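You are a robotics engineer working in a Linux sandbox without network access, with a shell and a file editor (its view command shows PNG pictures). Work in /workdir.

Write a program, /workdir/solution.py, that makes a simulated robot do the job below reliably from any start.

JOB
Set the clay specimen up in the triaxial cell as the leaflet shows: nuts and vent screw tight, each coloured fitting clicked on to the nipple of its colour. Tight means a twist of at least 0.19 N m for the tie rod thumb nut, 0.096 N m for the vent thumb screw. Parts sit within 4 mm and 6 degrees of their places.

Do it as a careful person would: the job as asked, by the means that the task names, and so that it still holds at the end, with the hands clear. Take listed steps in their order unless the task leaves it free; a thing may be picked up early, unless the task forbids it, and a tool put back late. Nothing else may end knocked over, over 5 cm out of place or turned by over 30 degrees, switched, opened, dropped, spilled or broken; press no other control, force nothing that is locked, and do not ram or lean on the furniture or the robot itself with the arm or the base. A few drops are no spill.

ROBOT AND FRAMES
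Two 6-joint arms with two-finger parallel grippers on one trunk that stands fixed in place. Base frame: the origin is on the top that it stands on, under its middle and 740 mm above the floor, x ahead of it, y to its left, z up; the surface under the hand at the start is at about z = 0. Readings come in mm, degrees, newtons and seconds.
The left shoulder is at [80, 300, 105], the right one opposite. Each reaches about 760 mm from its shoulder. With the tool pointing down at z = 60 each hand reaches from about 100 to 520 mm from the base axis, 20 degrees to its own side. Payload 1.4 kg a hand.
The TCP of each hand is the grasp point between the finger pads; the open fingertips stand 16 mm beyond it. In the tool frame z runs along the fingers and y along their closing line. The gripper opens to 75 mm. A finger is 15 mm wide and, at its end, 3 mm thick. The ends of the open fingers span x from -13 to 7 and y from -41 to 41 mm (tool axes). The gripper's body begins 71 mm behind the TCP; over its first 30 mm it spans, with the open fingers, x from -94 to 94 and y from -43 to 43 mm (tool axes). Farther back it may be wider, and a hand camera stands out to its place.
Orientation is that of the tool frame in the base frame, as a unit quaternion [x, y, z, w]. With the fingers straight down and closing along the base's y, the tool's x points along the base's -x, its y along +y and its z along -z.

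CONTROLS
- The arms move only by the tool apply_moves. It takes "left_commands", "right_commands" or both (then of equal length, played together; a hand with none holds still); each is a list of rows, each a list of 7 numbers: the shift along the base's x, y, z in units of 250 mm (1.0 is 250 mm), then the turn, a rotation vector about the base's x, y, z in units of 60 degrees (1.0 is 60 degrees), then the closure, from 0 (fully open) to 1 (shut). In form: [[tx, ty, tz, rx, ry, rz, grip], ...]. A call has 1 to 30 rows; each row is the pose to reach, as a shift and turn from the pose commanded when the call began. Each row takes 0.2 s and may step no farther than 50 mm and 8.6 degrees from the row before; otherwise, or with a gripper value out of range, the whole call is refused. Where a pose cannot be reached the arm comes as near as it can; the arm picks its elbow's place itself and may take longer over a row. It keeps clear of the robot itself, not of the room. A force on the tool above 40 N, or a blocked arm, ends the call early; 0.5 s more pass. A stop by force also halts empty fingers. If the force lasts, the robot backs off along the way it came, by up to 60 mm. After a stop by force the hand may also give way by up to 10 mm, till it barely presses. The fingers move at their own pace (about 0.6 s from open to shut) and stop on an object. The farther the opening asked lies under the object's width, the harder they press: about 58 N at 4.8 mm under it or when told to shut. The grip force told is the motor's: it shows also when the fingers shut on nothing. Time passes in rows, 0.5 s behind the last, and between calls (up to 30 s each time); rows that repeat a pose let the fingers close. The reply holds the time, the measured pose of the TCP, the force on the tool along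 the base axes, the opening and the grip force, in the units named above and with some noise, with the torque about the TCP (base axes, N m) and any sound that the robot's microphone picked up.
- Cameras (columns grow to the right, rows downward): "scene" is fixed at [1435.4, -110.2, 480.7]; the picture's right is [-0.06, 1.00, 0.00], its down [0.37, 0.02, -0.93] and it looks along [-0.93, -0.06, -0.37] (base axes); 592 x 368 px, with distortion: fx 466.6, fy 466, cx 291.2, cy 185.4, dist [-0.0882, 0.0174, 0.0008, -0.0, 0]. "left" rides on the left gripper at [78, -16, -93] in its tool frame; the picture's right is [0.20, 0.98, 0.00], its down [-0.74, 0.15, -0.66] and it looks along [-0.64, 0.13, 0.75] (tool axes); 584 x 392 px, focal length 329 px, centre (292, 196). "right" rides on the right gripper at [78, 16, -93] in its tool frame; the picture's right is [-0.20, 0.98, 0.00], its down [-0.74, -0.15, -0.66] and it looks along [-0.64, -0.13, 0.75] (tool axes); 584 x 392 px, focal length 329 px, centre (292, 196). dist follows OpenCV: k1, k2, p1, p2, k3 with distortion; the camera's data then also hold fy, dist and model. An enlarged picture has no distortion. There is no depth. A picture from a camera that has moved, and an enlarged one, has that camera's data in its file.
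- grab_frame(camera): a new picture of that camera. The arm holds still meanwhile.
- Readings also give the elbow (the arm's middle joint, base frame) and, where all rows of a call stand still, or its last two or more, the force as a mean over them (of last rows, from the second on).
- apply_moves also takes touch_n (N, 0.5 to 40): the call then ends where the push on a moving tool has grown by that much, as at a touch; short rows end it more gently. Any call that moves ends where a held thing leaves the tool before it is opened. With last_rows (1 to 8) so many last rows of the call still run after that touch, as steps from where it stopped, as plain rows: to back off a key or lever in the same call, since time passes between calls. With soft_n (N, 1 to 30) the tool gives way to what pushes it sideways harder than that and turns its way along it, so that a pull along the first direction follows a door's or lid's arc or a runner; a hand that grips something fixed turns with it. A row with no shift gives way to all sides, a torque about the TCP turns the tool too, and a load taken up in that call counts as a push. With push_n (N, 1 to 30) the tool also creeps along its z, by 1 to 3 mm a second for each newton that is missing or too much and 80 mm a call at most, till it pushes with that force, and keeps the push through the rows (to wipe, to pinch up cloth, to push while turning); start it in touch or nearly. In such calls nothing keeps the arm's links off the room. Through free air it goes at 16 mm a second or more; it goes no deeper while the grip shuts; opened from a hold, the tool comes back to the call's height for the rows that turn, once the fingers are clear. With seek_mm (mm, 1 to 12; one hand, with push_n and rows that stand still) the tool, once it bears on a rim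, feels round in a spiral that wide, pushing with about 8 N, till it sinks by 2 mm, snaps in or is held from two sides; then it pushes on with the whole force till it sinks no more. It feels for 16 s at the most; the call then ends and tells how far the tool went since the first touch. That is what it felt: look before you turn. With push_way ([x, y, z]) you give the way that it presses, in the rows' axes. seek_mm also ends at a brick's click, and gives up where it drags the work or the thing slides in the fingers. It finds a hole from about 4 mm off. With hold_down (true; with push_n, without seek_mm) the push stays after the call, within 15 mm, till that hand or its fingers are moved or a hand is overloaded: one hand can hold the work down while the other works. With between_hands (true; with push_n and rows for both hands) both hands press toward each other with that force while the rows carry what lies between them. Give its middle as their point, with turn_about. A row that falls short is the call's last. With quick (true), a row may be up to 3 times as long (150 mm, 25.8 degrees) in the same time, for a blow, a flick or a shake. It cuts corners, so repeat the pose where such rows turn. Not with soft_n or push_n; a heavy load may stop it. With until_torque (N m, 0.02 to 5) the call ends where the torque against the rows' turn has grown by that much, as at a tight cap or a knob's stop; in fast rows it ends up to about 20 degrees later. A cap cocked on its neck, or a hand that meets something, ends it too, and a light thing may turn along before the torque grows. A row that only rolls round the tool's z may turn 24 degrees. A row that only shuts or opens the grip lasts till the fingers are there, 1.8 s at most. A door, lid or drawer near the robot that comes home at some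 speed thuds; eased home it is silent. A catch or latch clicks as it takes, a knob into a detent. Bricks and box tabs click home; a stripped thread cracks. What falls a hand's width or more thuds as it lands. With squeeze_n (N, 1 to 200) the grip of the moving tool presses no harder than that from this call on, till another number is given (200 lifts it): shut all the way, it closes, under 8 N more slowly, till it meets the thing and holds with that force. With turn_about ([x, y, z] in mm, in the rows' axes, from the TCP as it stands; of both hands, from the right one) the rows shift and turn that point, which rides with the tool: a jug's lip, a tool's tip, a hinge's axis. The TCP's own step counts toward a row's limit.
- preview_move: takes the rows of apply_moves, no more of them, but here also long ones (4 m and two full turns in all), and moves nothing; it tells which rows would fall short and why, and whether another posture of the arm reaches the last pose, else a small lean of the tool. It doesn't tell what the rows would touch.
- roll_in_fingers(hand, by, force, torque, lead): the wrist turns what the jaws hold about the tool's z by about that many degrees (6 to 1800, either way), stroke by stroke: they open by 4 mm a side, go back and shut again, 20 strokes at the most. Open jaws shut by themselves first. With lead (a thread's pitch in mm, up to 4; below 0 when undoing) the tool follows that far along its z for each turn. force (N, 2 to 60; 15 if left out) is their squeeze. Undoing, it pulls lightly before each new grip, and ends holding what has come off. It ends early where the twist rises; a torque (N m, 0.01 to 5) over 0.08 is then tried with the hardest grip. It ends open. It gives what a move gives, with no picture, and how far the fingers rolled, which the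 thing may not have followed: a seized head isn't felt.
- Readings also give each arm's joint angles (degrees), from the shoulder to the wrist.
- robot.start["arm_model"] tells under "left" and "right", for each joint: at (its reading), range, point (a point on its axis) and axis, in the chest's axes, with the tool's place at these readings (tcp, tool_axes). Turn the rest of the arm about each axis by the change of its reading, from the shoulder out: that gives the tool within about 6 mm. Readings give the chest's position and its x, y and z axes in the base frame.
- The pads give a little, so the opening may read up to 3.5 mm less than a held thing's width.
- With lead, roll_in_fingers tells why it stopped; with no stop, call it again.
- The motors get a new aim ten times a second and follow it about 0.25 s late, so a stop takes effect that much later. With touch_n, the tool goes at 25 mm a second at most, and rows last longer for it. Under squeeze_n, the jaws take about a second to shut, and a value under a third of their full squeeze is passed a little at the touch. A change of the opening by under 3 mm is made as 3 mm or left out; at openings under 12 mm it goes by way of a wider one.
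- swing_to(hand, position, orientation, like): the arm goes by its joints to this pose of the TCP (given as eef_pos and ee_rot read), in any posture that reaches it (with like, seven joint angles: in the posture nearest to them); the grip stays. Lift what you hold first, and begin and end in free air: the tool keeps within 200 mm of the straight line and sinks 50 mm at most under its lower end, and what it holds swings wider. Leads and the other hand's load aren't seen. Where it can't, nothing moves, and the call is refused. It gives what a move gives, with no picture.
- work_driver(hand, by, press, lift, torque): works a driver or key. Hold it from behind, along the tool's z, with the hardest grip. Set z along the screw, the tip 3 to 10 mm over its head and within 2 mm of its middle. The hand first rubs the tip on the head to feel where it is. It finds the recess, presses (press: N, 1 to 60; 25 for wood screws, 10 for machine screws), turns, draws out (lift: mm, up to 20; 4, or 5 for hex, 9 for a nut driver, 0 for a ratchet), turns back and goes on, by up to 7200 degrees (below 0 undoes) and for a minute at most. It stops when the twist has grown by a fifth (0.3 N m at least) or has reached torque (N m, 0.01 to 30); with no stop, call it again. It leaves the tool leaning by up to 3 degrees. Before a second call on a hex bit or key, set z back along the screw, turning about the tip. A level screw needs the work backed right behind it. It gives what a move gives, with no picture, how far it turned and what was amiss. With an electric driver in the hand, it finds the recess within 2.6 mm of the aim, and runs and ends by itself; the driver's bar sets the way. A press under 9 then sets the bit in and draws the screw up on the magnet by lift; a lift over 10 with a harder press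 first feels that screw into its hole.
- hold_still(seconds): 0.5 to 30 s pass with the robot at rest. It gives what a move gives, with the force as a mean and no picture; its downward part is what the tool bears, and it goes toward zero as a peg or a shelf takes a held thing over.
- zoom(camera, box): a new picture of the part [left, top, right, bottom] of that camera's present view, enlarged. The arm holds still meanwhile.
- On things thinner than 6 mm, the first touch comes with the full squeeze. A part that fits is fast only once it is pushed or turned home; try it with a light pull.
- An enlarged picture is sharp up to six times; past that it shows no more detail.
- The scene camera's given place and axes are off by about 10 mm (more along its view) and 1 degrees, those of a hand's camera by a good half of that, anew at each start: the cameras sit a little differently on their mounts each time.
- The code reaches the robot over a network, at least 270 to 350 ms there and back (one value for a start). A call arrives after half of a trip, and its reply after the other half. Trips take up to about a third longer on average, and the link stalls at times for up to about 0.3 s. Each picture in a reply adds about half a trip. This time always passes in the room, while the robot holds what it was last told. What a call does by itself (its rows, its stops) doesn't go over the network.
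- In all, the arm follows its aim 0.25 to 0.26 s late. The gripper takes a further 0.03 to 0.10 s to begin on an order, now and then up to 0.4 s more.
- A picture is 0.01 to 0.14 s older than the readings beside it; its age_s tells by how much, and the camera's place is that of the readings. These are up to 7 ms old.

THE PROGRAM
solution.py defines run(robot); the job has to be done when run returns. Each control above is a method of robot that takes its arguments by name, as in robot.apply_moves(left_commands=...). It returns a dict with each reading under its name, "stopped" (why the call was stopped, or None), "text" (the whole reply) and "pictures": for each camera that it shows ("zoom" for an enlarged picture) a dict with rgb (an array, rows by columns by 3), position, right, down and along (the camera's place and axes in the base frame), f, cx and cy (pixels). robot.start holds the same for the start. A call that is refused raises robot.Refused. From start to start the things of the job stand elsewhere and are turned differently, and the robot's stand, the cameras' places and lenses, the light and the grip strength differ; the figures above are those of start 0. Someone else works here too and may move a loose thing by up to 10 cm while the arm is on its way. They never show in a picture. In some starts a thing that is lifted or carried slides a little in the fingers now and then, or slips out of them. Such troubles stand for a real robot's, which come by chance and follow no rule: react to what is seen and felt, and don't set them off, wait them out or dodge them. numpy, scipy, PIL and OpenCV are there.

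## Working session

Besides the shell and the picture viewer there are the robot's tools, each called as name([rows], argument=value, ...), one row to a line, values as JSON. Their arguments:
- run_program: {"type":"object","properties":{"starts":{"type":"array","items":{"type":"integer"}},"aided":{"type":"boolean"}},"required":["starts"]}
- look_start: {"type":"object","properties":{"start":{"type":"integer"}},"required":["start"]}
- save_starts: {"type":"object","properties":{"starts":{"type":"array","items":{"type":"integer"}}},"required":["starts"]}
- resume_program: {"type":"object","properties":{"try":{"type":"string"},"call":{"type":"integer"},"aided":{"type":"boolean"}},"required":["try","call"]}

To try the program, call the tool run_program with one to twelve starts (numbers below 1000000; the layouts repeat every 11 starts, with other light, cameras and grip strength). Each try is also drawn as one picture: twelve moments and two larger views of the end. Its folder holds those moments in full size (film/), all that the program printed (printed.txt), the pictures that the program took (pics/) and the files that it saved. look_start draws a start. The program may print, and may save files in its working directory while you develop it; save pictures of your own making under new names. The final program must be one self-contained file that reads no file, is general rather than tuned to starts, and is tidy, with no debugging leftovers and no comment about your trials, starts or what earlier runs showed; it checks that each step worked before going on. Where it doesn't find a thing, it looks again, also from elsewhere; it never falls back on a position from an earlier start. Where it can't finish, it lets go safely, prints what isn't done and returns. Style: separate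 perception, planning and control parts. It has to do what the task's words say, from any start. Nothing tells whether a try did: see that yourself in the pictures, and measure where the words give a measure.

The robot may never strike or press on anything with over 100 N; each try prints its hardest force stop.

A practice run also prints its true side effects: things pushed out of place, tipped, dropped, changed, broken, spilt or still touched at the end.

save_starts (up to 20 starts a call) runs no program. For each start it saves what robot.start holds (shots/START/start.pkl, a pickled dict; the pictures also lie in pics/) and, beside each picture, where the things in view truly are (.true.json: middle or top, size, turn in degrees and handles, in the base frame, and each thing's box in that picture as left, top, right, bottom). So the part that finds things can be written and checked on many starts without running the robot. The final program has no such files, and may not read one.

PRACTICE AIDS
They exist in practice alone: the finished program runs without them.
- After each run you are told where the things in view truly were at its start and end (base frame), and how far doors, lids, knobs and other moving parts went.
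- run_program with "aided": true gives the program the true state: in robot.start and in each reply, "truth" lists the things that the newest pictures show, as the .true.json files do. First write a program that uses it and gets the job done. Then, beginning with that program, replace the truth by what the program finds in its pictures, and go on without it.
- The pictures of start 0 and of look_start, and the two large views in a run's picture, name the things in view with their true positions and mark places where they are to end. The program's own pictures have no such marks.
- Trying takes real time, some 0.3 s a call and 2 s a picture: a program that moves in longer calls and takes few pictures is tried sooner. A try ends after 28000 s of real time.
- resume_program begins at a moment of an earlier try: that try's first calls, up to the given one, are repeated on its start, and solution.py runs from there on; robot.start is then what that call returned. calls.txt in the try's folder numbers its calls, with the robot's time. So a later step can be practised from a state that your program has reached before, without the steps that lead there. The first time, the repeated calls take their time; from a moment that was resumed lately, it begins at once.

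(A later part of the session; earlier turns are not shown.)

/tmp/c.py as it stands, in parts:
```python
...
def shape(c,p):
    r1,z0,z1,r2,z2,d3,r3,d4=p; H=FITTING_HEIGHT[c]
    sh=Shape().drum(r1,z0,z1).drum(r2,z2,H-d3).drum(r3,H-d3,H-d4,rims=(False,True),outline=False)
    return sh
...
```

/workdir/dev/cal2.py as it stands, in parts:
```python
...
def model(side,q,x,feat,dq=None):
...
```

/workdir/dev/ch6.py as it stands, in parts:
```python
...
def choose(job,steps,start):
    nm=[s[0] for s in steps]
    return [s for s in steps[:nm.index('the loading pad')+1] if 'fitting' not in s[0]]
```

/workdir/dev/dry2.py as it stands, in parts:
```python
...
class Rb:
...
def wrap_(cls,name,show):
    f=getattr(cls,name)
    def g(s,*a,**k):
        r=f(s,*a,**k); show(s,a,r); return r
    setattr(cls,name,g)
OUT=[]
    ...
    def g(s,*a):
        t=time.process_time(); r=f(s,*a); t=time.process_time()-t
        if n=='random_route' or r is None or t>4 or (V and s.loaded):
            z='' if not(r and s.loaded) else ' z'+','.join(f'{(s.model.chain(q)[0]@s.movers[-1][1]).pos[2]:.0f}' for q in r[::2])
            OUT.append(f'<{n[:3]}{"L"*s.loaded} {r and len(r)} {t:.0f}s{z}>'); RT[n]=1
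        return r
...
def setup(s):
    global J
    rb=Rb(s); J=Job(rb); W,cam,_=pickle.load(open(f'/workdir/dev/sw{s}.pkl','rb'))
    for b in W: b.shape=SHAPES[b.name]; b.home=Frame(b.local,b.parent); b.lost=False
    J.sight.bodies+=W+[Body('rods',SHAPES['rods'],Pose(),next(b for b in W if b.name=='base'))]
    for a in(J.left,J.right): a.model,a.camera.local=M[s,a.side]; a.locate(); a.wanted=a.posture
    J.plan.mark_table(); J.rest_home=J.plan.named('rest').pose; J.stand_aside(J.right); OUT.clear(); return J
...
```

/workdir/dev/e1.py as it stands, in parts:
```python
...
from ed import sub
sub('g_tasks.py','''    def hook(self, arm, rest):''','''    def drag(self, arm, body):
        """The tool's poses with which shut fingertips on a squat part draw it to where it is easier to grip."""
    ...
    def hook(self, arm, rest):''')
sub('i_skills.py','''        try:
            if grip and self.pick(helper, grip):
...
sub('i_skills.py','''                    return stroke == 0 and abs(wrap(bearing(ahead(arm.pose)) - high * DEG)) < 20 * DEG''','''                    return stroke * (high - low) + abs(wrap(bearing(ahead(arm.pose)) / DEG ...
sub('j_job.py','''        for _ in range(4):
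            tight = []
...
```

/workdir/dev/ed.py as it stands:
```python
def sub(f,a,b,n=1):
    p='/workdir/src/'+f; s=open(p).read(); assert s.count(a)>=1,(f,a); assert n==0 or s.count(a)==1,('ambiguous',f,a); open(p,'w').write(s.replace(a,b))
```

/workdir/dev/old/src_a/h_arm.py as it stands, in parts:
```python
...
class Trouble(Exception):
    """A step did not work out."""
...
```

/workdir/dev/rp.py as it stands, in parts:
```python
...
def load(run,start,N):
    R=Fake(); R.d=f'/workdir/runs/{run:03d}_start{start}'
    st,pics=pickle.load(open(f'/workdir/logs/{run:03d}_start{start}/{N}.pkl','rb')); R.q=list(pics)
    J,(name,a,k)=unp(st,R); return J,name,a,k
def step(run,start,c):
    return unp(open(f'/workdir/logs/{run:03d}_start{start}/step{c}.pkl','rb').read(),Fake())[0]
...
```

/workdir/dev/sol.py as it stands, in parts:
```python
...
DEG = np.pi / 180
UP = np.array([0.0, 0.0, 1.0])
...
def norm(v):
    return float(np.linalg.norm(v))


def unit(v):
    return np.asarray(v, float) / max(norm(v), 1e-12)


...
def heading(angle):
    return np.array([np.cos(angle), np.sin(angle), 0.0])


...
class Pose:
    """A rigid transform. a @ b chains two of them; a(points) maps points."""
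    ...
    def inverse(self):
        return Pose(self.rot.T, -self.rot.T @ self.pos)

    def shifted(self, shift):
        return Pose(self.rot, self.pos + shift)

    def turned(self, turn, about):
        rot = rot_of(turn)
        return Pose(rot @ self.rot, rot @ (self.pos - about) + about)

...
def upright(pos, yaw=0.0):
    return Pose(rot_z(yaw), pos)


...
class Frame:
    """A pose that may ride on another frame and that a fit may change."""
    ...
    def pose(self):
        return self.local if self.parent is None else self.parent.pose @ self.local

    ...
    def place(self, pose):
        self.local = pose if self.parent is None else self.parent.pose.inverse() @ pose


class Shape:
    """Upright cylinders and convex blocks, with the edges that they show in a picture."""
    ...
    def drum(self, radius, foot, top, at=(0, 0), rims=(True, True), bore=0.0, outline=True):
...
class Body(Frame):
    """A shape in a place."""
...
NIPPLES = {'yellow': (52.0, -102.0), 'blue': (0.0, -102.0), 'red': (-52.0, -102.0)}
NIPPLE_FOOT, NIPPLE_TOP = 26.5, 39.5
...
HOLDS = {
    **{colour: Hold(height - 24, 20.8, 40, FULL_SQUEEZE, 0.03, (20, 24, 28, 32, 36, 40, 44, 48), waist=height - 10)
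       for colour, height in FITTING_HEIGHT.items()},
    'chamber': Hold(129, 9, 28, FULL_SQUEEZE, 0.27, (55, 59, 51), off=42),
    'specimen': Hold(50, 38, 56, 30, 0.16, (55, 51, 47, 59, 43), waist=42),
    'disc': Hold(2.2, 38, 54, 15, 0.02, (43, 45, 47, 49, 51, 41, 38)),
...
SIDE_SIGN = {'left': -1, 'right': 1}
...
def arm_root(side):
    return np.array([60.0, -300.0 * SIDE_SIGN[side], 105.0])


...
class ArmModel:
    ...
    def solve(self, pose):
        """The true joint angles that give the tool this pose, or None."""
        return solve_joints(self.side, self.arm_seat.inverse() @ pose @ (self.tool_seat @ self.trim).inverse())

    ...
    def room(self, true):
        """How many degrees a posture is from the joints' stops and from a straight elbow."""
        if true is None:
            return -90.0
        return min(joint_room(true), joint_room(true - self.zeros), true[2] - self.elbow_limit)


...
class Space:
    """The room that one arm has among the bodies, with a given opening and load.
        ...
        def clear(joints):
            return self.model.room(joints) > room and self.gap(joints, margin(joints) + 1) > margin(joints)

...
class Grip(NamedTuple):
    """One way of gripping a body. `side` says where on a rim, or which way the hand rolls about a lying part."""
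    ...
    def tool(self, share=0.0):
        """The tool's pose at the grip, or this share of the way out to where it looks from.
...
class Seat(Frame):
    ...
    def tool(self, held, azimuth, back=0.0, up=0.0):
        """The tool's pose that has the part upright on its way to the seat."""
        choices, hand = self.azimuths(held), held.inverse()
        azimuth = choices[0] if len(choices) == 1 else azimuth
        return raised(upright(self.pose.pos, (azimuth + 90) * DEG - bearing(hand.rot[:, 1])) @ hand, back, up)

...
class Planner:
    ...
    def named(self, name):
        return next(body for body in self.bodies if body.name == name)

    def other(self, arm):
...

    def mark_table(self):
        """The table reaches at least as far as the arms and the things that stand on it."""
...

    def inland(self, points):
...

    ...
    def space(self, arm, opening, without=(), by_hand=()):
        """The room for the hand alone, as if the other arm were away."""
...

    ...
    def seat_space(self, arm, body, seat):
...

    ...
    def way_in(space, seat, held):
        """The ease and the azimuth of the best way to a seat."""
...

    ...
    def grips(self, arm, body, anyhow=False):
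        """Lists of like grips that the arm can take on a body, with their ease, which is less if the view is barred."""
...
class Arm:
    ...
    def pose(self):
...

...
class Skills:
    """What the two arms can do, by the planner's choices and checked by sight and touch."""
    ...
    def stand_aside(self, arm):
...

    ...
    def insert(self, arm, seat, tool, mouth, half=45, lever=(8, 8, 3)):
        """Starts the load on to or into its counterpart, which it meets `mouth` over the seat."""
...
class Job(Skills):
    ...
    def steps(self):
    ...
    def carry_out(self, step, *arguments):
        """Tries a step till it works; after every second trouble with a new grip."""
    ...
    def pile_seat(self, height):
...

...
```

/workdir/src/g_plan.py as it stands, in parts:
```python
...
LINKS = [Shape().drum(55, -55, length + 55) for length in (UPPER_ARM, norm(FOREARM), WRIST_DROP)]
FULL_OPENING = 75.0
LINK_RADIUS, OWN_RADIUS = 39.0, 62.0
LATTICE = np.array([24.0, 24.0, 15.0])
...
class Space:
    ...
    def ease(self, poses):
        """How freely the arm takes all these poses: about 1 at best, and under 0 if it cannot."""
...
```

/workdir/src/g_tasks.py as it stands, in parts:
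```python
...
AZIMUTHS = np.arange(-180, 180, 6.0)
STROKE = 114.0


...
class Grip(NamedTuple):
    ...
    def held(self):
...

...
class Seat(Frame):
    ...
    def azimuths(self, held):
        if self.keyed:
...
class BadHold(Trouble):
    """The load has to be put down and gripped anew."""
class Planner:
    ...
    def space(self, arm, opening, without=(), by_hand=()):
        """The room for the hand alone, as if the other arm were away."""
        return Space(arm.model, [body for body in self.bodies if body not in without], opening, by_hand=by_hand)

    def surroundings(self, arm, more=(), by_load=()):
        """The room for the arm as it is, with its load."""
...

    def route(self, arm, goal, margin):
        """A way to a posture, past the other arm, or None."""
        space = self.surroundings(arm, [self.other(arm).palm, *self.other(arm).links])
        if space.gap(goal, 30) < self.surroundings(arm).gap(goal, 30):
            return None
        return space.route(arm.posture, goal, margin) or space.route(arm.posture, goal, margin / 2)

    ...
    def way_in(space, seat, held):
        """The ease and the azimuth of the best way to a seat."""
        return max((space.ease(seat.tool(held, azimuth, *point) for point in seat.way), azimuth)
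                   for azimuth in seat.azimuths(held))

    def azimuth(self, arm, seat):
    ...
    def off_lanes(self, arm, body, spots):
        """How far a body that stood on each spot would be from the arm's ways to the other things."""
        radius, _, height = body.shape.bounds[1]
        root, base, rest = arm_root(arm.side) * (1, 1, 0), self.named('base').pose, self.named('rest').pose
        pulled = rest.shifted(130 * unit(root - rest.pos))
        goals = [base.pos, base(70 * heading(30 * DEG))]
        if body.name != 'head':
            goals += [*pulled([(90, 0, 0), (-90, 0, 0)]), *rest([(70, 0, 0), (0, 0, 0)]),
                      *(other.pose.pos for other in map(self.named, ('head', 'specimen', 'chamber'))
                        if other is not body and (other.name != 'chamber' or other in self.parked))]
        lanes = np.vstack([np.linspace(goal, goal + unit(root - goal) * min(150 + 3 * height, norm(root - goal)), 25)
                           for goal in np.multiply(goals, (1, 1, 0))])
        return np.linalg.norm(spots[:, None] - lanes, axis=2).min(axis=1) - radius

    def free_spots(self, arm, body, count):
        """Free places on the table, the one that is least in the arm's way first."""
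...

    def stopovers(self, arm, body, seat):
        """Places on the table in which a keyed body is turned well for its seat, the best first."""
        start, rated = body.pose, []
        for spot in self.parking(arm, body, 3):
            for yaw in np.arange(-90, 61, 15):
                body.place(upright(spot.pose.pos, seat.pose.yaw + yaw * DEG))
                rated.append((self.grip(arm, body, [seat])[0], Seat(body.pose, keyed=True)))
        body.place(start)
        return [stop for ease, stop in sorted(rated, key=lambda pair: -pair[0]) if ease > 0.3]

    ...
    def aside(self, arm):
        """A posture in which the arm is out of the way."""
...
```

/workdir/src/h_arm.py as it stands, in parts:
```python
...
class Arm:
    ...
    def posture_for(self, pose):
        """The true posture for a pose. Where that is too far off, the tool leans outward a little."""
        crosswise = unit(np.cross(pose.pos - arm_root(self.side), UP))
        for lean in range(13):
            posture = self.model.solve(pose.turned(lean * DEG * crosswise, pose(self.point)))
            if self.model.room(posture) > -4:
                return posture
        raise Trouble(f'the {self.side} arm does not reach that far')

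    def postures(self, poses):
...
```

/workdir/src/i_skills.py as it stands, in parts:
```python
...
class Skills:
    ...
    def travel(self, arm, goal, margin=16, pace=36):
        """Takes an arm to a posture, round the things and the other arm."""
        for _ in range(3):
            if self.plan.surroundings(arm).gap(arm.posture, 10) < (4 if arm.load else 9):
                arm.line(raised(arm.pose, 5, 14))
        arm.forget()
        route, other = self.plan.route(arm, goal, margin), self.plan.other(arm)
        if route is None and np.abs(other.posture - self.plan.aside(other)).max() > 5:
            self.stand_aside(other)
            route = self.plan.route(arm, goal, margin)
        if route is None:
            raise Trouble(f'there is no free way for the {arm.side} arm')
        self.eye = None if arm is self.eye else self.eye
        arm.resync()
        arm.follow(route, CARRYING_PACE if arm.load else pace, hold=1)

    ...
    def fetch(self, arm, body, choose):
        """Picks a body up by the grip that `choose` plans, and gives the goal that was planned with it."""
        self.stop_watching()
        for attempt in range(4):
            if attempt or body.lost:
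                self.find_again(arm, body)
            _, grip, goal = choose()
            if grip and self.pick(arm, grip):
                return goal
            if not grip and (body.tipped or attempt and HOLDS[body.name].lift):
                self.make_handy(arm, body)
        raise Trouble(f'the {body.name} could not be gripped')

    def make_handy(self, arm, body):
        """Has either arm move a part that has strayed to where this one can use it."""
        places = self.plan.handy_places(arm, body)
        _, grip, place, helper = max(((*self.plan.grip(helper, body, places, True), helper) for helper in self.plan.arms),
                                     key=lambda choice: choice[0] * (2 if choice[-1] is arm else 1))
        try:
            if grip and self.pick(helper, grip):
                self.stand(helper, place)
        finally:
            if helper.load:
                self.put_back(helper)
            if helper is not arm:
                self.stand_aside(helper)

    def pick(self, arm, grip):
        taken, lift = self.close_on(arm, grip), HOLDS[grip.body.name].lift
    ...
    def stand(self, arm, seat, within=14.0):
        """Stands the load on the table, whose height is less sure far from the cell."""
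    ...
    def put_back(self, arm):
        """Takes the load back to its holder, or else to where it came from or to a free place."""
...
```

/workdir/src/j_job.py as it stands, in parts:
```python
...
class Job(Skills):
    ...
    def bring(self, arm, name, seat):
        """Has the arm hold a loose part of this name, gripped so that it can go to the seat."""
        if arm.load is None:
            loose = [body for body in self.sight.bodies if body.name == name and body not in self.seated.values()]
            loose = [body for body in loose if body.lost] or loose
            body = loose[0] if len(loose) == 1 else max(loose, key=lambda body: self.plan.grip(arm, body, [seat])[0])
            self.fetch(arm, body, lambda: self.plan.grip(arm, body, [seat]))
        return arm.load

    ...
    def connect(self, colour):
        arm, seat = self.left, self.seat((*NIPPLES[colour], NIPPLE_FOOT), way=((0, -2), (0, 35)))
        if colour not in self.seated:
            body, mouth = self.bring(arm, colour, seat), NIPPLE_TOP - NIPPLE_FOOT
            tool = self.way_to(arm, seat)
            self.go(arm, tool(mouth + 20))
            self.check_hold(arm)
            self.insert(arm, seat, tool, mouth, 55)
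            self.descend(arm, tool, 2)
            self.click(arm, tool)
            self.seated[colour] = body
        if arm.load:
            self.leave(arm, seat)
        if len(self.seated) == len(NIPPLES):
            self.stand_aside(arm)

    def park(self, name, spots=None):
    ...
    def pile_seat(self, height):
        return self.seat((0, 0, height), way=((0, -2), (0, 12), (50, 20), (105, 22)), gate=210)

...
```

```bash
cd /workdir/dev; export OMP_NUM_THREADS=1; cat > dry4.py <<'EOF'
"""dry run on random layouts: python3 dry4.py [-v] [-m] from to"""
import sys; sys.path.insert(0,'/workdir/dev')
import dry2
from dry2 import *
def fa(s,a,b): b.lost=False
Skills.find_again=fa
RNG={'base':((366,-156,121),(462,-79,154)),'leaflet':((360,-546,121),(482,-494,146)),'rest':((684,-254,106),(770,-156,150)),'tray':((176,-26,113),(231,73,164)),
'head':((608,-414,112),(678,-350,169)),'chamber':((460,-306,0),(578,-192,1)),'specimen':((560,-215,0),(650,18,1)),
'blue':((392,70,0),(495,140,1)),'red':((268,158,0),(448,234,1)),'yellow':((296,50,0),(460,194,1))}
def gap(a,b): return min(a.shape.gap((a.pose.inverse()@b.pose)(b.shape.skin),99),b.shape.gap((b.pose.inverse()@a.pose)(a.shape.skin),99))
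def make(seed):
    J=setup(11+seed%11); rng=np.random.default_rng(seed)
    while 1:
        done=[J.plan.named('trunk')]
        for n,(lo,hi) in RNG.items():
            b=J.plan.named(n)
            for _ in range(30):
                x,y,t=rng.uniform(lo,hi); b.place(upright((x,y,0),t*DEG))
                if all(gap(b,o)>(20 if n in NIPPLES or o.name=='trunk' else 27) for o in done): break
            else: break
            b.home=Frame(b.local,b.parent); done.append(b)
        else: break
    J.plan.mark_table(); J.rest_home=J.plan.named('rest').pose; return J,rng
wrap_(Skills,'make_handy',lambda s,a,r:OUT.append('HANDY'))
wrap_(Skills,'put_back',lambda s,a,r:OUT.append('BACK'))
S={}
cl=Skills.close_on
def close_on(s,a,g):
    b=g.body
    if b.name==S.get('move') and b.parent is None:
        S['move']=None; old=b.pose
        for _ in range(50):
            b.place(old.shifted(S['rng'].uniform(50,85)*heading(S['rng'].uniform(0,7))))
            if all(gap(b,o)>15 for o in s.sight.bodies if o is not b and o.parent is None) and s.plan.inland(b.pose.pos)>0: break
        else: b.place(old)
        OUT.append(f'MOVED {b.name} {b.pose.pos[:2].round()}'); S['log']=OUT[-1]; return False
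    return cl(s,a,g)
Skills.close_on=close_on
if __name__=='__main__':
  A=[int(x) for x in sys.argv[1:] if x[0]!='-']
  for seed in (range(*A) if len(A)==2 and '-l' not in sys.argv else A):
    J,rng=make(seed); T=time.process_time(); lines=[]; ok='ok'; S.update(rng=rng,log='',move='-m' in sys.argv and rng.choice(['specimen','chamber','head','red','blue','yellow','specimen','chamber']))
    lay=' '.join(f'{n[:4]}{J.plan.named(n).pose.pos[:2].round().astype(int)}'+(f'{J.plan.named(n).pose.yaw/DEG:.0f}' if n in('base','rest','tray','head') else '') for n in RNG)
    for name,step,*args in J.steps()[4:]:
        t=time.process_time(); OUT.clear(); err=''
        def f(*a):
            try: step(*a)
            except Exception as e:
                OUT.append('!'+str(e))
                if not isinstance(e,Trouble): traceback.print_exc()
                raise
        try: J.carry_out(f,*args)
        except Exception as e: err=ok='FAILED'
        if V or err or any(o[0]=='!' or o=='HANDY' for o in OUT): lines.append(f"  {name}: {time.process_time()-t:.0f}s "+" ".join(OUT)[:400 if V else 150]+' '+err)
        if err: break
    print('==',seed,ok,S['log'],f'cpu{time.process_time()-T:.0f}',*([lay] if ok!='ok' or V else []),flush=True)
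    for l in lines: print(l,flush=True)
EOF
(timeout 570 python3 dry4.py 0 12 > /tmp/d1.txt 2>&1 &  timeout 570 python3 dry4.py 12 24 > /tmp/d2.txt 2>&1; wait); cat /tmp/d1.txt /tmp/d2.txt | cut -c1-260
```

```text
== 0 FAILED  cpu22 base[ 427 -135]122 leaf[ 362 -504] rest[ 736 -183]130 tray[227  55]113 head[ 668 -412]154 cham[ 533 -262] spec[648 -55] blue[463  97] red[398 198] yell[355 132]
  the red fitting: 22s NONE NONE 0.90 az-18 t20 @[ 240. -155.] 0.84 az48 t40 @[ 240. -155.] ->az-66 HANDY NONE 0.90 az-66 t20 @[ 240. -155.] 0.92 az18 t20 @[ 240. -155.] ->a FAILED
== 1 ok  cpu42
== 2 ok  cpu42
== 3 ok  cpu50
== 4 ok  cpu42
== 5 ok  cpu44
== 6 FAILED  cpu48 base[ 418 -130]133 leaf[ 406 -495] rest[ 742 -222]136 tray[176  71]155 head[ 663 -411]124 cham[ 560 -257] spec[628 -89] blue[481  80] red[374 182] yell[441 115]
  starting the vent screw: 2s aside 0.73 az144 t37 !there is no free way for the right arm 0.73 az144 t37 !there is no free way for the right arm 0.73 az144 t37 !there is no free w FAILED
== 7 ok  cpu43
== 8 ok  cpu43
== 9 ok  cpu43
== 10 ok  cpu44
  setting the specimen aside: 2s NONE NONE NONE 0.94 az-18 t55 @[315. 160.] NONE aside ->az-30 aside HANDY 0.99 az60 t55 @[315. 160.] ->az60 
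== 11 ok  cpu39
== 12 ok  cpu45
== 13 ok  cpu50
== 14 ok  cpu51
== 15 ok  cpu47
== 16 ok  cpu67
== 17 ok  cpu51
== 18 FAILED  cpu31 base[ 404 -101]130 leaf[ 370 -496] rest[ 739 -197]127 tray[226  62]161 head[ 610 -367]150 cham[ 534 -233] spec[616 -32] blue[487  79] red[367 204] yell[439  98]
  the lower disc: 21s 0.51 az18 t49 [ 725. -211.],142->[ 613. -219.],154 NONE NONE NONE NONE NONE 0.49 az6 t47 @[ 630. -110.] ->az30 HANDY NONE NONE 0.51 az30 t45 @[ 630. - FAILED
== 19 ok  cpu42
== 20 ok  cpu45
== 21 FAILED  cpu29 base[ 441 -109]144 leaf[ 371 -513] rest[ 720 -243]148 tray[213  -6]147 head[ 677 -401]161 cham[ 542 -281] spec[ 619 -112] blue[419 103] red[377 191] yell[378 130]
  the chamber: 13s NONE NONE 0.98 az-24 t55 s1 @[345. 145.] 0.99 az60 t55 s1 @[345. 145.] ->az60 HANDY NONE 0.98 az-24 t55 s1 @[345. 145.] 0.99 az60 t55 s1 @[345. 145.]  FAILED
== 22 ok  cpu53
== 23 ok  cpu36
```

```bash
cd /workdir/dev; export OMP_NUM_THREADS=1; cat > dbg4.py <<'EOF'
import sys; sys.path.insert(0,'/workdir/dev')
from dry4 import *
def upto(seed,stop):
    J,rng=make(seed)
    for name,step,*args in J.steps()[4:]:
        if name==stop: return J
        J.carry_out(step,*args)
def why(J,arm,poses,space):
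    o=[]
    for p in poses:
        q=arm.model.solve(p); o.append(f'room{arm.model.room(q):.0f} gap{space.gap(q,30):.0f}')
    return o
def blockers(J,arm,q,opening,without=()):
    return {b.name:round(g) for b in [*J.sight.bodies,*J.plan.other(arm).links,J.plan.other(arm).palm] if b not in without and (g:=Space(arm.model,[b],opening,by_hand=[None]).gap(q,25))<20}
EOF
cat > /tmp/t.py <<'EOF'
import sys; sys.path.insert(0,'/workdir/dev')
from dbg4 import *
J=upto(0,'the red fitting'); b=J.plan.named('red'); seat=J.seat((*NIPPLES['red'],NIPPLE_FOOT),way=((0,-2),(0,35)))
print(seat.pose.pos)
for arm in (J.left,J.right):
  sp=J.plan.seat_space(arm,b,seat)
  for t in (20,36,44,48,52,56):
    g=Grip(b,0,t); e,az=J.plan.way_in(sp,seat,g.held); print(arm.side,t,round(e,2),az,why(J,arm,[seat.tool(g.held,-42 if arm is J.left else az,0,u) for u in(-2,35)],sp))
  print('pick',[(r[0][1].tilt,round(r[0][0],2)) for r in J.plan.grips(arm,b) if r])
J=upto(21,'the chamber'); b=J.plan.named('chamber'); arm=J.right; print(b.pose.pos)
seat=J.seat((0, 0, PLATE_TOP), way=((0, 0), (0, 40), (0, ROD_TOP - PLATE_TOP + 21))); sp=J.plan.seat_space(arm,b,seat)
for t in(55,59,51):
  for sd in(1,-1):
    g=Grip(b,0,t,sd); print(t,sd,J.plan.way_in(sp,seat,g.held))
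g=Grip(b,0,55,1)
for az in range(-40,80,10):
  ps=[seat.tool(g.held,az,*w) for w in seat.way]; print(az,why(J,arm,ps,sp),blockers(J,arm,arm.model.solve(ps[0]),19,[b]))
EOF
timeout 300 python3 /tmp/t.py; cat > /tmp/t2.py <<'EOF'
import sys; sys.path.insert(0,'/workdir/dev')
from dbg4 import *
J=upto(18,'the lower disc'); print([(b.name,b.pose.pos[:2].round()) for b in J.plan.parked])
b=J.plan.named('disc'); seat=J.pile_seat(38); g=Grip(b,0,45); arm=J.right
for w in seat.way: q=arm.model.solve(seat.tool(g.held,0,*w)); print(w,round(arm.model.room(q)),blockers(J,arm,q,48))
J=upto(6,'starting the vent screw'); b=J.plan.named('vent screw'); arm=J.right; print(b.pose.pos)
for r in J.plan.grips(arm,b): print([(round(e,2),g.azimuth,g.tilt) for e,g in r[:4]])
J.stand_aside(J.left)
for az in(120,132,144):
  q=arm.model.solve(Grip(b,az,37).tool(1)); print(az,round(arm.model.room(q)),blockers(J,arm,q,40))
EOF
timeout 300 python3 /tmp/t2.py
```

```text
[ 541.1 -124.6   26.5]
[('chamber', array([165., -50.])), ('specimen', array([405., 100.])), ('pad', array([ 399., -181.]))]
(0, -2) 50 {'base': 5, 'rods': -4}
(0, 12) 50 {'base': 10, 'rods': -4}
(50, 20) 45 {'chamber': 7, 'rods': -2}
(105, 22) 36 {'chamber': -4}
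[ 97.  184.8  12.5]
[(np.float64(0.7), np.float64(144.0), 45), (np.float64(0.67), np.float64(138.0), 45), (np.float64(0.63), np.float64(150.0), 45), (np.float64(0.44), np.float64(132.0), 45)]
[(np.float64(0.72), np.float64(144.0), 41), (np.float64(0.7), np.float64(150.0), 41), (np.float64(0.66), np.float64(138.0), 41), (np.float64(0.43), np.float64(132.0), 41)]
[(np.float64(0.69), np.float64(138.0), 49), (np.float64(0.69), np.float64(144.0), 49), (np.float64(0.61), np.float64(150.0), 49), (np.float64(0.46), np.float64(132.0), 49)]
[(np.float64(0.73), np.float64(144.0), 37), (np.float64(0.69), np.float64(150.0), 37), (np.float64(0.65), np.float64(138.0), 37), (np.float64(0.54), np.float64(90.0), 37)]
[(np.float64(0.96), np.float64(90.0), 33), (np.float64(0.75), np.float64(96.0), 33), (np.float64(0.75), np.float64(144.0), 33), (np.float64(0.65), np.float64(138.0), 33)]
120 47 {'ram': 15}
132 38 {}
144 26 {'link': 17}Traceback (most recent call last):
  File "/tmp/t.py", line 8, in <module>
    g=Grip(b,0,t); e,az=J.plan.way_in(sp,seat,g.held); print(arm.side,t,round(e,2),az,why(J,arm,[seat.tool(g.held,-42 if arm is J.left else az,0,u) for u in(-2,35)],sp))
                                                                                      ~~~^^^^^^^^^^^^^^^^^^^^^^^^^^^^^^^^^^^^^^^^^^^^^^^^^^^^^^^^^^^^^^^^^^^^^^^^^^^^^^^
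  File "/workdir/dev/dbg4.py", line 11, in why
    q=arm.model.solve(p); o.append(f'room{arm.model.room(q):.0f} gap{space.gap(q,30):.0f}')
                                                                     ~~~~~~~~~^^^^^^
  File "/workdir/dev/sol.py", line 1510, in gap
    tool, (root, shoulder, elbow, bend, wrist, _), axes = self.model.chain(joints)
                                                          ~~~~~~~~~~~~~~~~^^^^^^^^
  File "/workdir/dev/sol.py", line 1432, in chain
    tool, points, axes = arm_chain(self.side, true)
                         ~~~~~~~~~^^^^^^^^^^^^^^^^^
  File "/workdir/dev/sol.py", line 1250, in arm_chain
    sign, q = SIDE_SIGN[side], np.asarray(joints) * DEG
                               ~~~~~~~~~~~~~~~~~~~^~~~~
TypeError: unsupported operand type(s) for *: 'NoneType' and 'float'
```

```bash
cd /workdir/dev; export OMP_NUM_THREADS=1; python3 - <<'EOF'
s=open('dbg4.py').read()
s=s.replace("o.append(f'room{arm.model.room(q):.0f} gap{space.gap(q,30):.0f}')","o.append('far' if q is None else f'r{arm.model.room(q):.0f}g{space.gap(q,30):.0f}')").replace("    return {b.name:round","    return q is not None and {b.name:round")
open('dbg4.py','w').write(s)
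EOF
timeout 300 python3 /tmp/t.py 2>&1 | sed 's/np.float64//g' | cut -c1-200; cat ../src/f_hand.py | sed -n '/^class ArmModel/,$p'
```

```text
[ 541.1 -124.6   26.5]
left 20 -1.0 174.0 ['far', 'far']
left 36 -1.0 174.0 ['far', 'far']
left 44 -1.0 174.0 ['r-6g8', 'far']
left 48 -1.0 174.0 ['r8g3', 'r-1g9']
left 52 0.4 -48.0 ['r18g-0', 'r11g7']
left 56 -1.0 174.0 ['r26g-0', 'r21g3']
pick [(20, (1.0)), (24, (1.0)), (28, (0.97)), (32, (0.97)), (36, (0.96)), (40, (0.96)), (44, (0.96)), (48, (0.87))]
right 20 -1.0 174.0 ['far', 'far']
right 36 0.66 -30.0 ['r27g14', 'r19g14']
right 44 0.28 -42.0 ['r23g8', 'r15g22']
right 48 0.26 -48.0 ['r18g13', 'r9g22']
right 52 0.28 -48.0 ['r20g9', 'r12g18']
right 56 -1.0 174.0 ['far', 'far']
pick [(36, (0.26)), (40, (0.89)), (44, (0.89)), (48, (0.49))]
[345. 145.   0.]
55 1 (-1.0, (174.0))
55 -1 (-1.0, (174.0))
59 1 (-1.0, (174.0))
59 -1 (-1.0, (174.0))
51 1 (-1.0, (174.0))
51 -1 (-1.0, (174.0))
-40 ['r-9g-8', 'r-27g22', 'far'] {'disc': 17, 'pad': 11, 'rods': -8}
-30 ['r9g-0', 'r-3g19', 'far'] {'disc': 17, 'pad': 12, 'rods': 0}
-20 ['r22g7', 'r12g15', 'far'] {'disc': 16, 'pad': 11, 'rods': 7}
-10 ['r32g2', 'r22g11', 'far'] {'disc': 17, 'pad': 11, 'rods': 2}
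0 ['r39g-3', 'r30g6', 'far'] {'disc': 16, 'pad': 12, 'rods': -3}
10 ['r45g-3', 'r37g1', 'r-24g30'] {'disc': 17, 'pad': 11, 'rods': -3}
20 ['r50g-3', 'r41g-2', 'r-15g30'] {'disc': 16, 'pad': 12, 'rods': -3}
30 ['r52g-1', 'r43g1', 'r-10g30'] {'disc': 16, 'pad': 11, 'rods': -1}
40 ['r53g5', 'r44g7', 'r-9g30'] {'disc': 17, 'pad': 12, 'rods': 5}
50 ['r53g0', 'r44g15', 'r-11g30'] {'disc': 15, 'pad': 12, 'rods': 0}
60 ['r50g-3', 'r41g22', 'r-16g30'] {'disc': 18, 'pad': 11, 'rods': -3}
70 ['r45g-8', 'r36g24', 'r-29g30'] {'disc': 16, 'pad': 12, 'rods': -8}
class ArmModel:
    """Where the tool truly is for given joint readings, learnt from the hand camera's pictures.

    The unknowns come in sixes: the tool's seat on the wrist, the arm's seat on the table,
    the joints' zeros, their give under load and their play. The last three are a shift of
    the tool that the joints make up between them.
    """
    MEAN = np.r_[np.zeros(18), 0, 0.045, 0.08, 0.33, 0.8, 0.3, 0.13, 0.01, 0.01, 0.02, 0.03, 0.02, 0, 0, 0]
    SIGMA = np.r_[0.8, 0.8, 0.8, 0.5, 0.5, 0.5, 4, 4, 2, 0.8, 0.8, 0.5, 1.5, 1.0, 1.5, 4.0, 2.5, 3.0,
                  1e-3, 0.02, 0.05, 0.1, 0.5, 0.3, 0.05, 0.02, 0.02, 0.03, 0.03, 0.03, 16, 12, 6]
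    UNITS = np.array([1, 1, 1, DEG, DEG, DEG])
    SCATTER = spread(0.5, 0.09)
    STRAIGHTEST = 40.0

    def __init__(self, side):
        self.side = side
        self.adopt(self.MEAN)
        self.covariance = np.diag(self.SIGMA ** 2)
        self.samples = []

    def torques(self, joints, load=0.0):
        tool, points, axes = arm_chain(self.side, joints)
        masses = np.array([0, 1.2, 0.9, 0.45, 0.4, 0.6, load])
        middles = np.vstack([points[0], (points[1:4] + points[2:5]) / 2,
                             tool([(-44, 0, -160), (-44, 0, -85), (0, 0, 0)])])
        moments = np.array([masses[j:] @ (middles[j:] - points[j]) for j in range(6)])
        return 9.81e-3 * (moments[:, 0] * axes[:, 1] - moments[:, 1] * axes[:, 0])

    def shares(self, joints):
        """The joints' turns that shift the tool by a millimetre along each axis."""
        lever = levers(self.side, joints)
        return lever @ np.linalg.inv(lever.T @ lever + 0.012 ** 2 * np.eye(6))[:, :3] / 1000 / DEG

    def adopt(self, values):
        foot = Pose(None, arm_root(self.side) * (1, 1, 0))
        self.values, self.zeros, self.give, self.shift = values, values[12:18], values[18:24], values[30:]
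        self.tool_seat = Pose().nudged(values[:6] * self.UNITS)
        self.trim = Pose()
        self.arm_seat = foot.nudged(values[6:12] * self.UNITS) @ foot.inverse()
        stretched = np.array([0, 60, self.STRAIGHTEST, 30, 90, 0])
        self.elbow_limit = self.STRAIGHTEST + max(self.shares(stretched)[2] @ self.shift, -8)

    def factors(self, joints, slack=np.zeros(6), load=0.0, push=0.0):
        """How the true joint angles change with the unknowns."""
        return np.hstack([np.eye(6), np.diag(self.torques(joints, load) - push), -np.diag(slack), self.shares(joints)])

    def true_joints(self, joints, factors):
        return joints + factors @ self.values[12:]

    def predict(self, joints, factors):
        """The tool's true pose and how it changes, along its own axes, with the unknowns."""
        tool, points, axes = arm_chain(self.side, self.true_joints(joints, factors))
        tool = tool @ self.tool_seat

        def turning(about, directions):
            return DEG * np.c_[np.cross(directions, tool.pos - about) @ tool.rot, directions @ tool.rot].T

        slopes = np.hstack([np.diag(self.UNITS), np.r_[tool.rot.T, np.zeros((3, 3))],
                            turning(arm_root(self.side) * (1, 1, 0), np.eye(3)), turning(points, axes) @ factors])
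        return self.arm_seat @ tool, slopes

    def doubt(self, joints, factors):
        slopes = self.predict(joints, factors)[1]
        return slopes @ self.covariance @ slopes.T + self.SCATTER

    def learn(self, joints, factors, seen, information):
        """Adds a pose of the tool that a picture gave and estimates the unknowns again."""
        weight = np.linalg.solve(np.eye(6) + information @ self.SCATTER, information)
        self.samples.append((joints, factors, seen, weight))
        for _ in range(3):
            total, pull = np.diag(self.SIGMA ** -2.0), (self.MEAN - self.values) / self.SIGMA ** 2
            for joints, factors, seen, weight in self.samples:
                pose, slopes = self.predict(joints, factors)
                miss = pose.step_to(seen)
                if len(self.samples) > 4:
                    weight = weight / (1 + miss @ weight @ miss / 25)
                total += slopes.T @ weight @ slopes
                pull += slopes.T @ weight @ miss
            self.covariance = np.linalg.inv(total)
            self.adopt(self.values + self.covariance @ pull)

    def chain(self, true):
        """The tool's pose and the joints' places and axes for true joint angles."""
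        tool, points, axes = arm_chain(self.side, true)
        return self.arm_seat @ tool @ self.tool_seat @ self.trim, self.arm_seat(points), axes

    def solve(self, pose):
        """The true joint angles that give the tool this pose, or None."""
        return solve_joints(self.side, self.arm_seat.inverse() @ pose @ (self.tool_seat @ self.trim).inverse())

    def reading(self, true, load=0.0, push=0.0):
        """What the joints read, play aside, at these true angles."""
        joints = true - self.zeros
        for _ in range(20):
            miss = true - self.true_joints(joints, self.factors(joints, load=load, push=push))
            joints = joints + miss
            if np.abs(miss).max() < 0.01 or joints[2] < self.STRAIGHTEST - 6:
                break
        return joints

    def room(self, true):
        """How many degrees a posture is from the joints' stops and from a straight elbow."""
        if true is None:
            return -90.0
        return min(joint_room(true), joint_room(true - self.zeros), true[2] - self.elbow_limit)
```

```bash
cd /workdir; export OMP_NUM_THREADS=1; sed -n 1,40p src/e_kin.py; sed -n '/^class Frame/,/^def /p' src/a_geometry.py | head -110
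```

```text
# =====================================================================================
# The arms' kinematics (joint angles in degrees, without the unused third reading)
# =====================================================================================
SIDE_SIGN = {'left': -1, 'right': 1}
JOINT_LOW = np.array([-148.0, -88, 2, -88, 2, -118])
JOINT_HIGH = np.array([173.0, 118, 175, 88, 178, 118])
POINTING_DOWN = np.diag([-1.0, 1, -1])
UPPER_ARM, FOREARM, WRIST_DROP = 264.0, np.array([245.0, 0, 60]), 74.0
WRIST_TO_TCP = np.array([-44.0, 0, -166.25])


def arm_root(side):
    return np.array([60.0, -300.0 * SIDE_SIGN[side], 105.0])


def arm_chain(side, joints):
    """The tool's pose, and a point on and the direction of each joint's axis."""
    sign, q = SIDE_SIGN[side], np.asarray(joints) * DEG
    r1 = rot_z(sign * q[0])
    r2 = r1 @ rot_y(q[1])
    r3 = r2 @ rot_y(q[2] - np.pi / 2)
    r4 = r3 @ rot_y(q[3] - np.pi / 2)
    r5 = r4 @ rot_x(-sign * (q[4] - np.pi / 2))
    r6 = r5 @ rot_z(-sign * q[5])
    shoulder = arm_root(side) + 20 * r1[:, 0]
    elbow = shoulder + UPPER_ARM * r2[:, 2]
    bend = elbow + r3 @ FOREARM
    wrist = bend - WRIST_DROP * r4[:, 2]
    points = np.array([arm_root(side), shoulder, elbow, bend, wrist, wrist])
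    axes = np.array([sign * UP, r1[:, 1], r1[:, 1], r1[:, 1], -sign * r4[:, 0], -sign * r5[:, 2]])
    return Pose(r6 @ POINTING_DOWN, wrist + r6 @ WRIST_TO_TCP), points, axes


def tool_pose(side, joints):
    return arm_chain(side, joints)[0]


def levers(side, joints, point=(0, 0, 0)):
class Frame:
    """A pose that may ride on another frame and that a fit may change."""

    def __init__(self, local, parent=None):
        self.local, self.parent = local, parent

    @property
    def pose(self):
        return self.local if self.parent is None else self.parent.pose @ self.local

    def chain(self):
        return [self] + (self.parent.chain() if self.parent else [])

    def attach(self, parent):
        """Makes the frame ride on another one from where it is now."""
        self.local = self.pose if parent is None else parent.pose.inverse() @ self.pose
        self.parent = parent

    def place(self, pose):
        self.local = pose if self.parent is None else self.parent.pose.inverse() @ pose


class Shape:
    """Upright cylinders and convex blocks, with the edges that they show in a picture."""

    def __init__(self, opaque=True, turns=False):
        self.opaque = opaque
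        self.turns = turns  # whether a turn about the vertical shows
        self.drums = []   # cylinders: x, y, radius, foot, top, bore
        self.blocks = []  # convex solids: rows of plane equations
        self.rims = []    # level circles: x, y, radius, height
        self.walls = []   # outlines of cylinders: x, y, radius, foot, top
        self.lines = []   # straight edges: both ends
        self.corners = []  # the blocks' corner points
        self.patches = []  # a colour and points that show it

    def paint(self, colour, points):
        self.patches.append((colour, np.array(points, float)))
        return self

    def drum(self, radius, foot, top, at=(0, 0), rims=(True, True), bore=0.0, outline=True):
        self.drums.append((*at, radius, foot, top, bore))
        if outline:
            self.walls.append((*at, radius, foot, top))
        for height, shown in zip((foot, top), rims):
            if shown:
                self.rim(radius, height, at)
        return self

    def rim(self, radius, height, at=(0, 0)):
        self.rims.append((*at, radius, height))
        return self

    def block(self, corners):
        planes = ConvexHull(corners).equations
        self.blocks.append(np.unique(planes.round(5), axis=0))
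        self.corners.append(np.array(corners, float))
        self.turns = True
        return self

    def box(self, low, high, edges=True):
        corners = np.array([[x, y, z] for z in (low[2], high[2]) for x, y in (
            (low[0], low[1]), (high[0], low[1]), (high[0], high[1]), (low[0], high[1]))], float)
        if edges:
            self.lines += [(corners[4 + i], corners[4 + (i + 1) % 4]) for i in range(4)]
        return self.block(corners)

    def edge_points(self, eye, focal, spacing):
        """Points about `spacing` pixels apart on the edges, with tangents and edge numbers."""
        points, tangents = [], []

        def count(length, middle, least, most):
            return int(np.clip(length * focal / max(norm(middle - eye), 20) / spacing, least, most))

        for x, y, radius, z in self.rims:
            n = count(2 * np.pi * radius, np.array([x, y, z]), 8, 120)
            angle = np.arange(n) * 2 * np.pi / n
            cos, sin = np.cos(angle), np.sin(angle)
            points.append(np.c_[x + radius * cos, y + radius * sin, np.full(n, z)])
            tangents.append(np.c_[-sin, cos, np.zeros(n)])
        lines = list(self.lines)
        for x, y, radius, foot, top in self.walls:
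            way = eye - (x, y, eye[2])
            half = np.arccos(min(1.0, radius / max(norm(way), 1e-6)))
            for side in (-1, 1):
                at = radius * heading(bearing(way) + side * half) + (x, y, 0)
                lines.append((at + foot * UP, at + top * UP))
        for a, b in lines:
            n = count(norm(b - a), (a + b) / 2, 1, 80)
            points.append(a + np.outer((np.arange(n) + 0.5) / n, b - a))
            tangents.append(np.tile(unit(b - a), (n, 1)))
        numbers = np.concatenate([np.full(len(p), i) for i, p in enumerate(points)])
        return np.vstack(points), np.vstack(tangents), numbers

    def hides(self, eye, points, grow):
        """Which points the solids, grown by `grow`, hide from the eye."""
        ray = points - eye
        ray[np.abs(ray) < 1e-9] = 1e-9
        hidden = np.zeros(len(points), bool)
        if not self.opaque:
            return hidden
        square = ray[:, 0] ** 2 + ray[:, 1] ** 2
        for x, y, radius, foot, top, _ in self.drums:
            off = eye[:2] - (x, y)
            middle = -(ray[:, :2] @ off) / square
            room = middle ** 2 - (off @ off - (radius + grow) ** 2) / square
            half = np.sqrt(np.maximum(room, 0))
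            a, b = (foot - grow - eye[2]) / ray[:, 2], (top + grow - eye[2]) / ray[:, 2]
            enter = np.maximum(np.maximum(middle - half, np.minimum(a, b)), 0)
            hidden |= enter < np.minimum(np.minimum(middle + half, np.maximum(a, b)), 1)
```

```bash
cd /workdir; export OMP_NUM_THREADS=1; cat > /tmp/e.py <<'EOF'
import sys; sys.path.insert(0,'/workdir/dev')
from ed import sub
sub('f_hand.py',"""    def reading(self, true,""","""    def leaned(self, pose, point, room, most):
        \"\"\"A pose, leaned outward about a point of the tool till the joints have this room, by `most` degrees at most.\"\"\"
        crosswise = unit(np.cross(pose.pos - arm_root(self.side), UP))
        for lean in range(most + 1):
            leaned = pose.turned(lean * DEG * crosswise, pose(point))
            if self.room(self.solve(leaned)) > room:
                break
        return leaned

    def reading(self, true,""")
sub('h_arm.py',"""        crosswise = unit(np.cross(pose.pos - arm_root(self.side), UP))
        for lean in range(13):
            posture = self.model.solve(pose.turned(lean * DEG * crosswise, pose(self.point)))
            if self.model.room(posture) > -4:
                return posture
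        raise Trouble(f'the {self.side} arm does not reach that far')
""","""        posture = self.model.solve(self.model.leaned(pose, self.point, -4, 12))
        if self.model.room(posture) <= -4:
            raise Trouble(f'the {self.side} arm does not reach that far')
        return posture
""")
sub('g_tasks.py',"""        \"\"\"The ease and the azimuth of the best way to a seat.\"\"\"
        return max((space.ease(seat.tool(held, azimuth, *point) for point in seat.way), azimuth)
                   for azimuth in seat.azimuths(held))
""","""        \"\"\"The ease and the azimuth of the best way to a seat. At its free end the load may lean a little.\"\"\"
        def poses(azimuth):
            yield from (seat.tool(held, azimuth, *point) for point in seat.way[:-1])
            yield space.model.leaned(seat.tool(held, azimuth, *seat.way[-1]), held.pos, 2, 6)

        return max((space.ease(poses(azimuth)), azimuth) for azimuth in seat.azimuths(held))

    def access(self, arm, body, seat):
        \"\"\"The ease with which the arm brings a part to its seat, wherever the part may be now.\"\"\"
        standing, space = Body(body.name, body.shape, Pose()), self.seat_space(arm, body, seat)
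        return max(self.way_in(space, seat, Grip(standing, 0, tilt).held)[0] for tilt in HOLDS[body.name].tilts)
""")
sub('g_tasks.py',"""        \"\"\"The room for the hand alone, as if the other arm were away.\"\"\"
        return Space(arm.model, [body for body in self.bodies if body not in without], opening, by_hand=by_hand)
""","""        \"\"\"The room for the hand alone, as if the other arm had swung away.\"\"\"
        things = [body for body in self.bodies if body not in without]
        return Space(arm.model, [*things, SHOULDERS[self.other(arm).side]], opening, by_hand=by_hand)
""")
sub('g_plan.py',"FULL_OPENING = 75.0\n","""SHOULDERS = {side: Body('shoulder', Shape().drum(72, 0, 185), Pose(None, arm_root(side) * (1, 1, 0))) for side in SIDE_SIGN}
FULL_OPENING = 75.0
""")
sub('g_tasks.py',"""    def route(self, arm, goal, margin):
        \"\"\"A way to a posture, past the other arm, or None.\"\"\"
        space = self.surroundings(arm, [self.other(arm).palm, *self.other(arm).links])
        if space.gap(goal, 30) < self.surroundings(arm).gap(goal, 30):
            return None
""","""    def route(self, arm, goal, margin, berth):
        \"\"\"A way to a posture, or None. There the other arm must not be the nearest thing within `berth`.\"\"\"
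        space = self.surroundings(arm, [self.other(arm).palm, *self.other(arm).links])
        if space.gap(goal, berth) < self.surroundings(arm).gap(goal, berth):
            return None
""")
sub('i_skills.py',"""        route, other = self.plan.route(arm, goal, margin), self.plan.other(arm)
        if route is None and np.abs(other.posture - self.plan.aside(other)).max() > 5:
            self.stand_aside(other)
            route = self.plan.route(arm, goal, margin)
""","""        other = self.plan.other(arm)
        away = np.abs(other.posture - self.plan.aside(other)).max() < 5
        route = self.plan.route(arm, goal, margin, 5 if away else 30)
        if route is None and not away:
            self.stand_aside(other)
            route = self.plan.route(arm, goal, margin, 5)
""")
sub('g_tasks.py',"""        return np.linalg.norm(spots[:, None] - lanes, axis=2).min(axis=1) - radius
""","""        gateway = base(np.outer(np.linspace(0, -260, 20), heading(GATE * DEG)))
        return np.linalg.norm(spots[:, None] - np.vstack([lanes, gateway]), axis=2).min(axis=1) - radius
""")
sub('g_tasks.py',"STROKE = 114.0\n","""STROKE = 114.0  # the widest turn of a screw in one grip
GATE = 210.0    # the hand's way in between two rods, in the base's frame
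""")
sub('j_job.py',"gate=210","gate=GATE")
sub('g_tasks.py',"""    def stopovers(self""","""    def clear_spots(self, arm, body, choose):
        \"\"\"Free places for a body, if it is what keeps `choose` from finding a grip, in which it does not.\"\"\"
        def frees(pose):
            body.place(pose)
            return choose()[0] > 0.05

        start, spots = body.pose, self.free_spots(arm, body, 8)
        spots = [spot for spot in spots if frees(spot.pose)] if frees(start.shifted(2000 * UP)) else []
        body.place(start)
        return spots

    def stopovers(self""")
sub('i_skills.py',"""            if not grip and (body.tipped or attempt and HOLDS[body.name].lift):
                self.make_handy(arm, body)
        raise Trouble(f'the {body.name} could not be gripped')
""","""            if not grip and (attempt or body.tipped) and not self.clear_way(body, choose) and HOLDS[body.name].lift:
                self.make_handy(arm, body)
        raise Trouble(f'the {body.name} could not be gripped')

    def clear_way(self, body, choose):
        \"\"\"Moves a tall part on the table that keeps `choose` from finding a grip on a body; tells whether there was one.\"\"\"
        for other in map(self.plan.named, ('chamber', 'specimen')):
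            if other is not body and other.parent is None and not other.strayed:
                spots = self.plan.clear_spots(self.right, other, choose)
                _, grip, spot = self.plan.grip(self.right, other, spots) if spots else (0, None, None)
                if grip:
                    self.shift(self.right, grip, spot)
                    return True
        return False
""")
sub('i_skills.py',"""        try:
            if grip and self.pick(helper, grip):
                self.stand(helper, place)
        finally:
            if helper.load:
                self.put_back(helper)
            if helper is not arm:
                self.stand_aside(helper)
""","""        if grip:
            self.shift(helper, grip, place)
        if helper is not arm:
            self.stand_aside(helper)

    def shift(self, arm, grip, place):
        \"\"\"Tries to take a part to another place on the table, and ends with an empty hand.\"\"\"
        try:
            if self.pick(arm, grip):
                self.stand(arm, place)
        finally:
            if arm.load:
                self.put_back(arm)
""")
sub('j_job.py',"""        arm, seat = self.left, self.seat((*NIPPLES[colour], NIPPLE_FOOT), way=((0, -2), (0, 35)))
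""","""        seat, fitting = self.seat((*NIPPLES[colour], NIPPLE_FOOT), way=((0, -2), (0, 35))), self.plan.named(colour)
        arm = max(self.plan.arms, key=lambda arm: 1 if arm.load else min(self.plan.access(arm, fitting, seat), 0.12))
""")
sub('j_job.py',"""        if len(self.seated) == len(NIPPLES):
            self.stand_aside(arm)
""","""        if arm is self.right or len(self.seated) == len(NIPPLES):
            self.stand_aside(arm)
""")
sub('j_job.py',"""        if arm.load is None:
            loose = [""","""        if arm.load and arm.load.name != name:
            raise BadHold(f'the {arm.load.name} is still in the hand')
        if arm.load is None:
            loose = [""")
EOF
python3 /tmp/e.py; python3 dev/build.py; cd dev; cat > /tmp/t.py <<'EOF'
import sys; sys.path.insert(0,'/workdir/dev')
from dry2 import *
for s in range(11,22):
    J=setup(s); o=[]
    for c in NIPPLES:
        seat=J.seat((*NIPPLES[c],NIPPLE_FOOT),way=((0,-2),(0,35))); o.append('%s %.2f/%.2f'%(c,*[J.plan.access(a,J.plan.named(c),seat) for a in J.plan.arms]))
    print(s%11,*o,J.left.model.elbow_limit.__round__(),J.right.model.elbow_limit.__round__())
EOF
python3 /tmp/t.py;  (timeout 500 python3 dry4.py -l 0 6 10 > /tmp/d1.txt 2>&1 &  timeout 500 python3 dry4.py -l 18 21 > /tmp/d2.txt 2>&1; wait); cat /tmp/d1.txt /tmp/d2.txt | cut -c1-260
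```

```text
0 yellow 1.00/0.75 blue 1.00/0.77 red 0.66/0.43 44 41
1 yellow 0.99/0.99 blue 0.99/0.95 red 0.99/0.83 32 41
2 yellow 0.99/0.94 blue 0.97/0.99 red 0.95/0.89 40 32
3 yellow 1.00/0.99 blue 1.00/0.93 red 1.00/0.99 32 32
4 yellow 1.00/0.99 blue 0.99/0.93 red 0.99/0.87 36 35
5 yellow 1.00/0.99 blue 1.00/0.97 red 0.99/0.83 35 41
6 yellow 1.00/0.97 blue 0.97/0.99 red 0.97/0.99 35 33
7 yellow 0.99/0.86 blue 1.00/0.99 red 1.00/0.65 32 53
8 yellow 0.99/0.79 blue 0.99/0.60 red 0.99/0.29 34 36
9 yellow 1.00/0.99 blue 1.00/0.95 red 0.99/0.84 41 49
10 yellow 1.00/0.78 blue 0.99/0.76 red 0.99/0.51 37 63
== 0 ok  cpu55
== 6 ok  cpu51
== 10 ok  cpu45
  setting the specimen aside: 2s NONE NONE NONE NONE 0.94 az-18 t55 @[315. 160.] NONE aside ->az-30 aside HANDY 0.99 az60 t55 @[315. 160.] ->az60 
== 18 ok  cpu56
== 21 ok  cpu44
```

```bash
cd /workdir/dev; export OMP_NUM_THREADS=1; (timeout 570 python3 dry4.py -m 24 36 > /tmp/d1.txt 2>&1 &  timeout 570 python3 dry4.py -m 36 48 > /tmp/d2.txt 2>&1; wait); cat /tmp/d1.txt /tmp/d2.txt | grep -vE "^== [0-9]+ ok" | cut -c1-260; cat /tmp/d1.txt /tmp/d2.txt | grep -c "^=="; nohup python3 dry4.py -m 48 100 > /tmp/d3.txt 2>&1 &
```

```text
17
```

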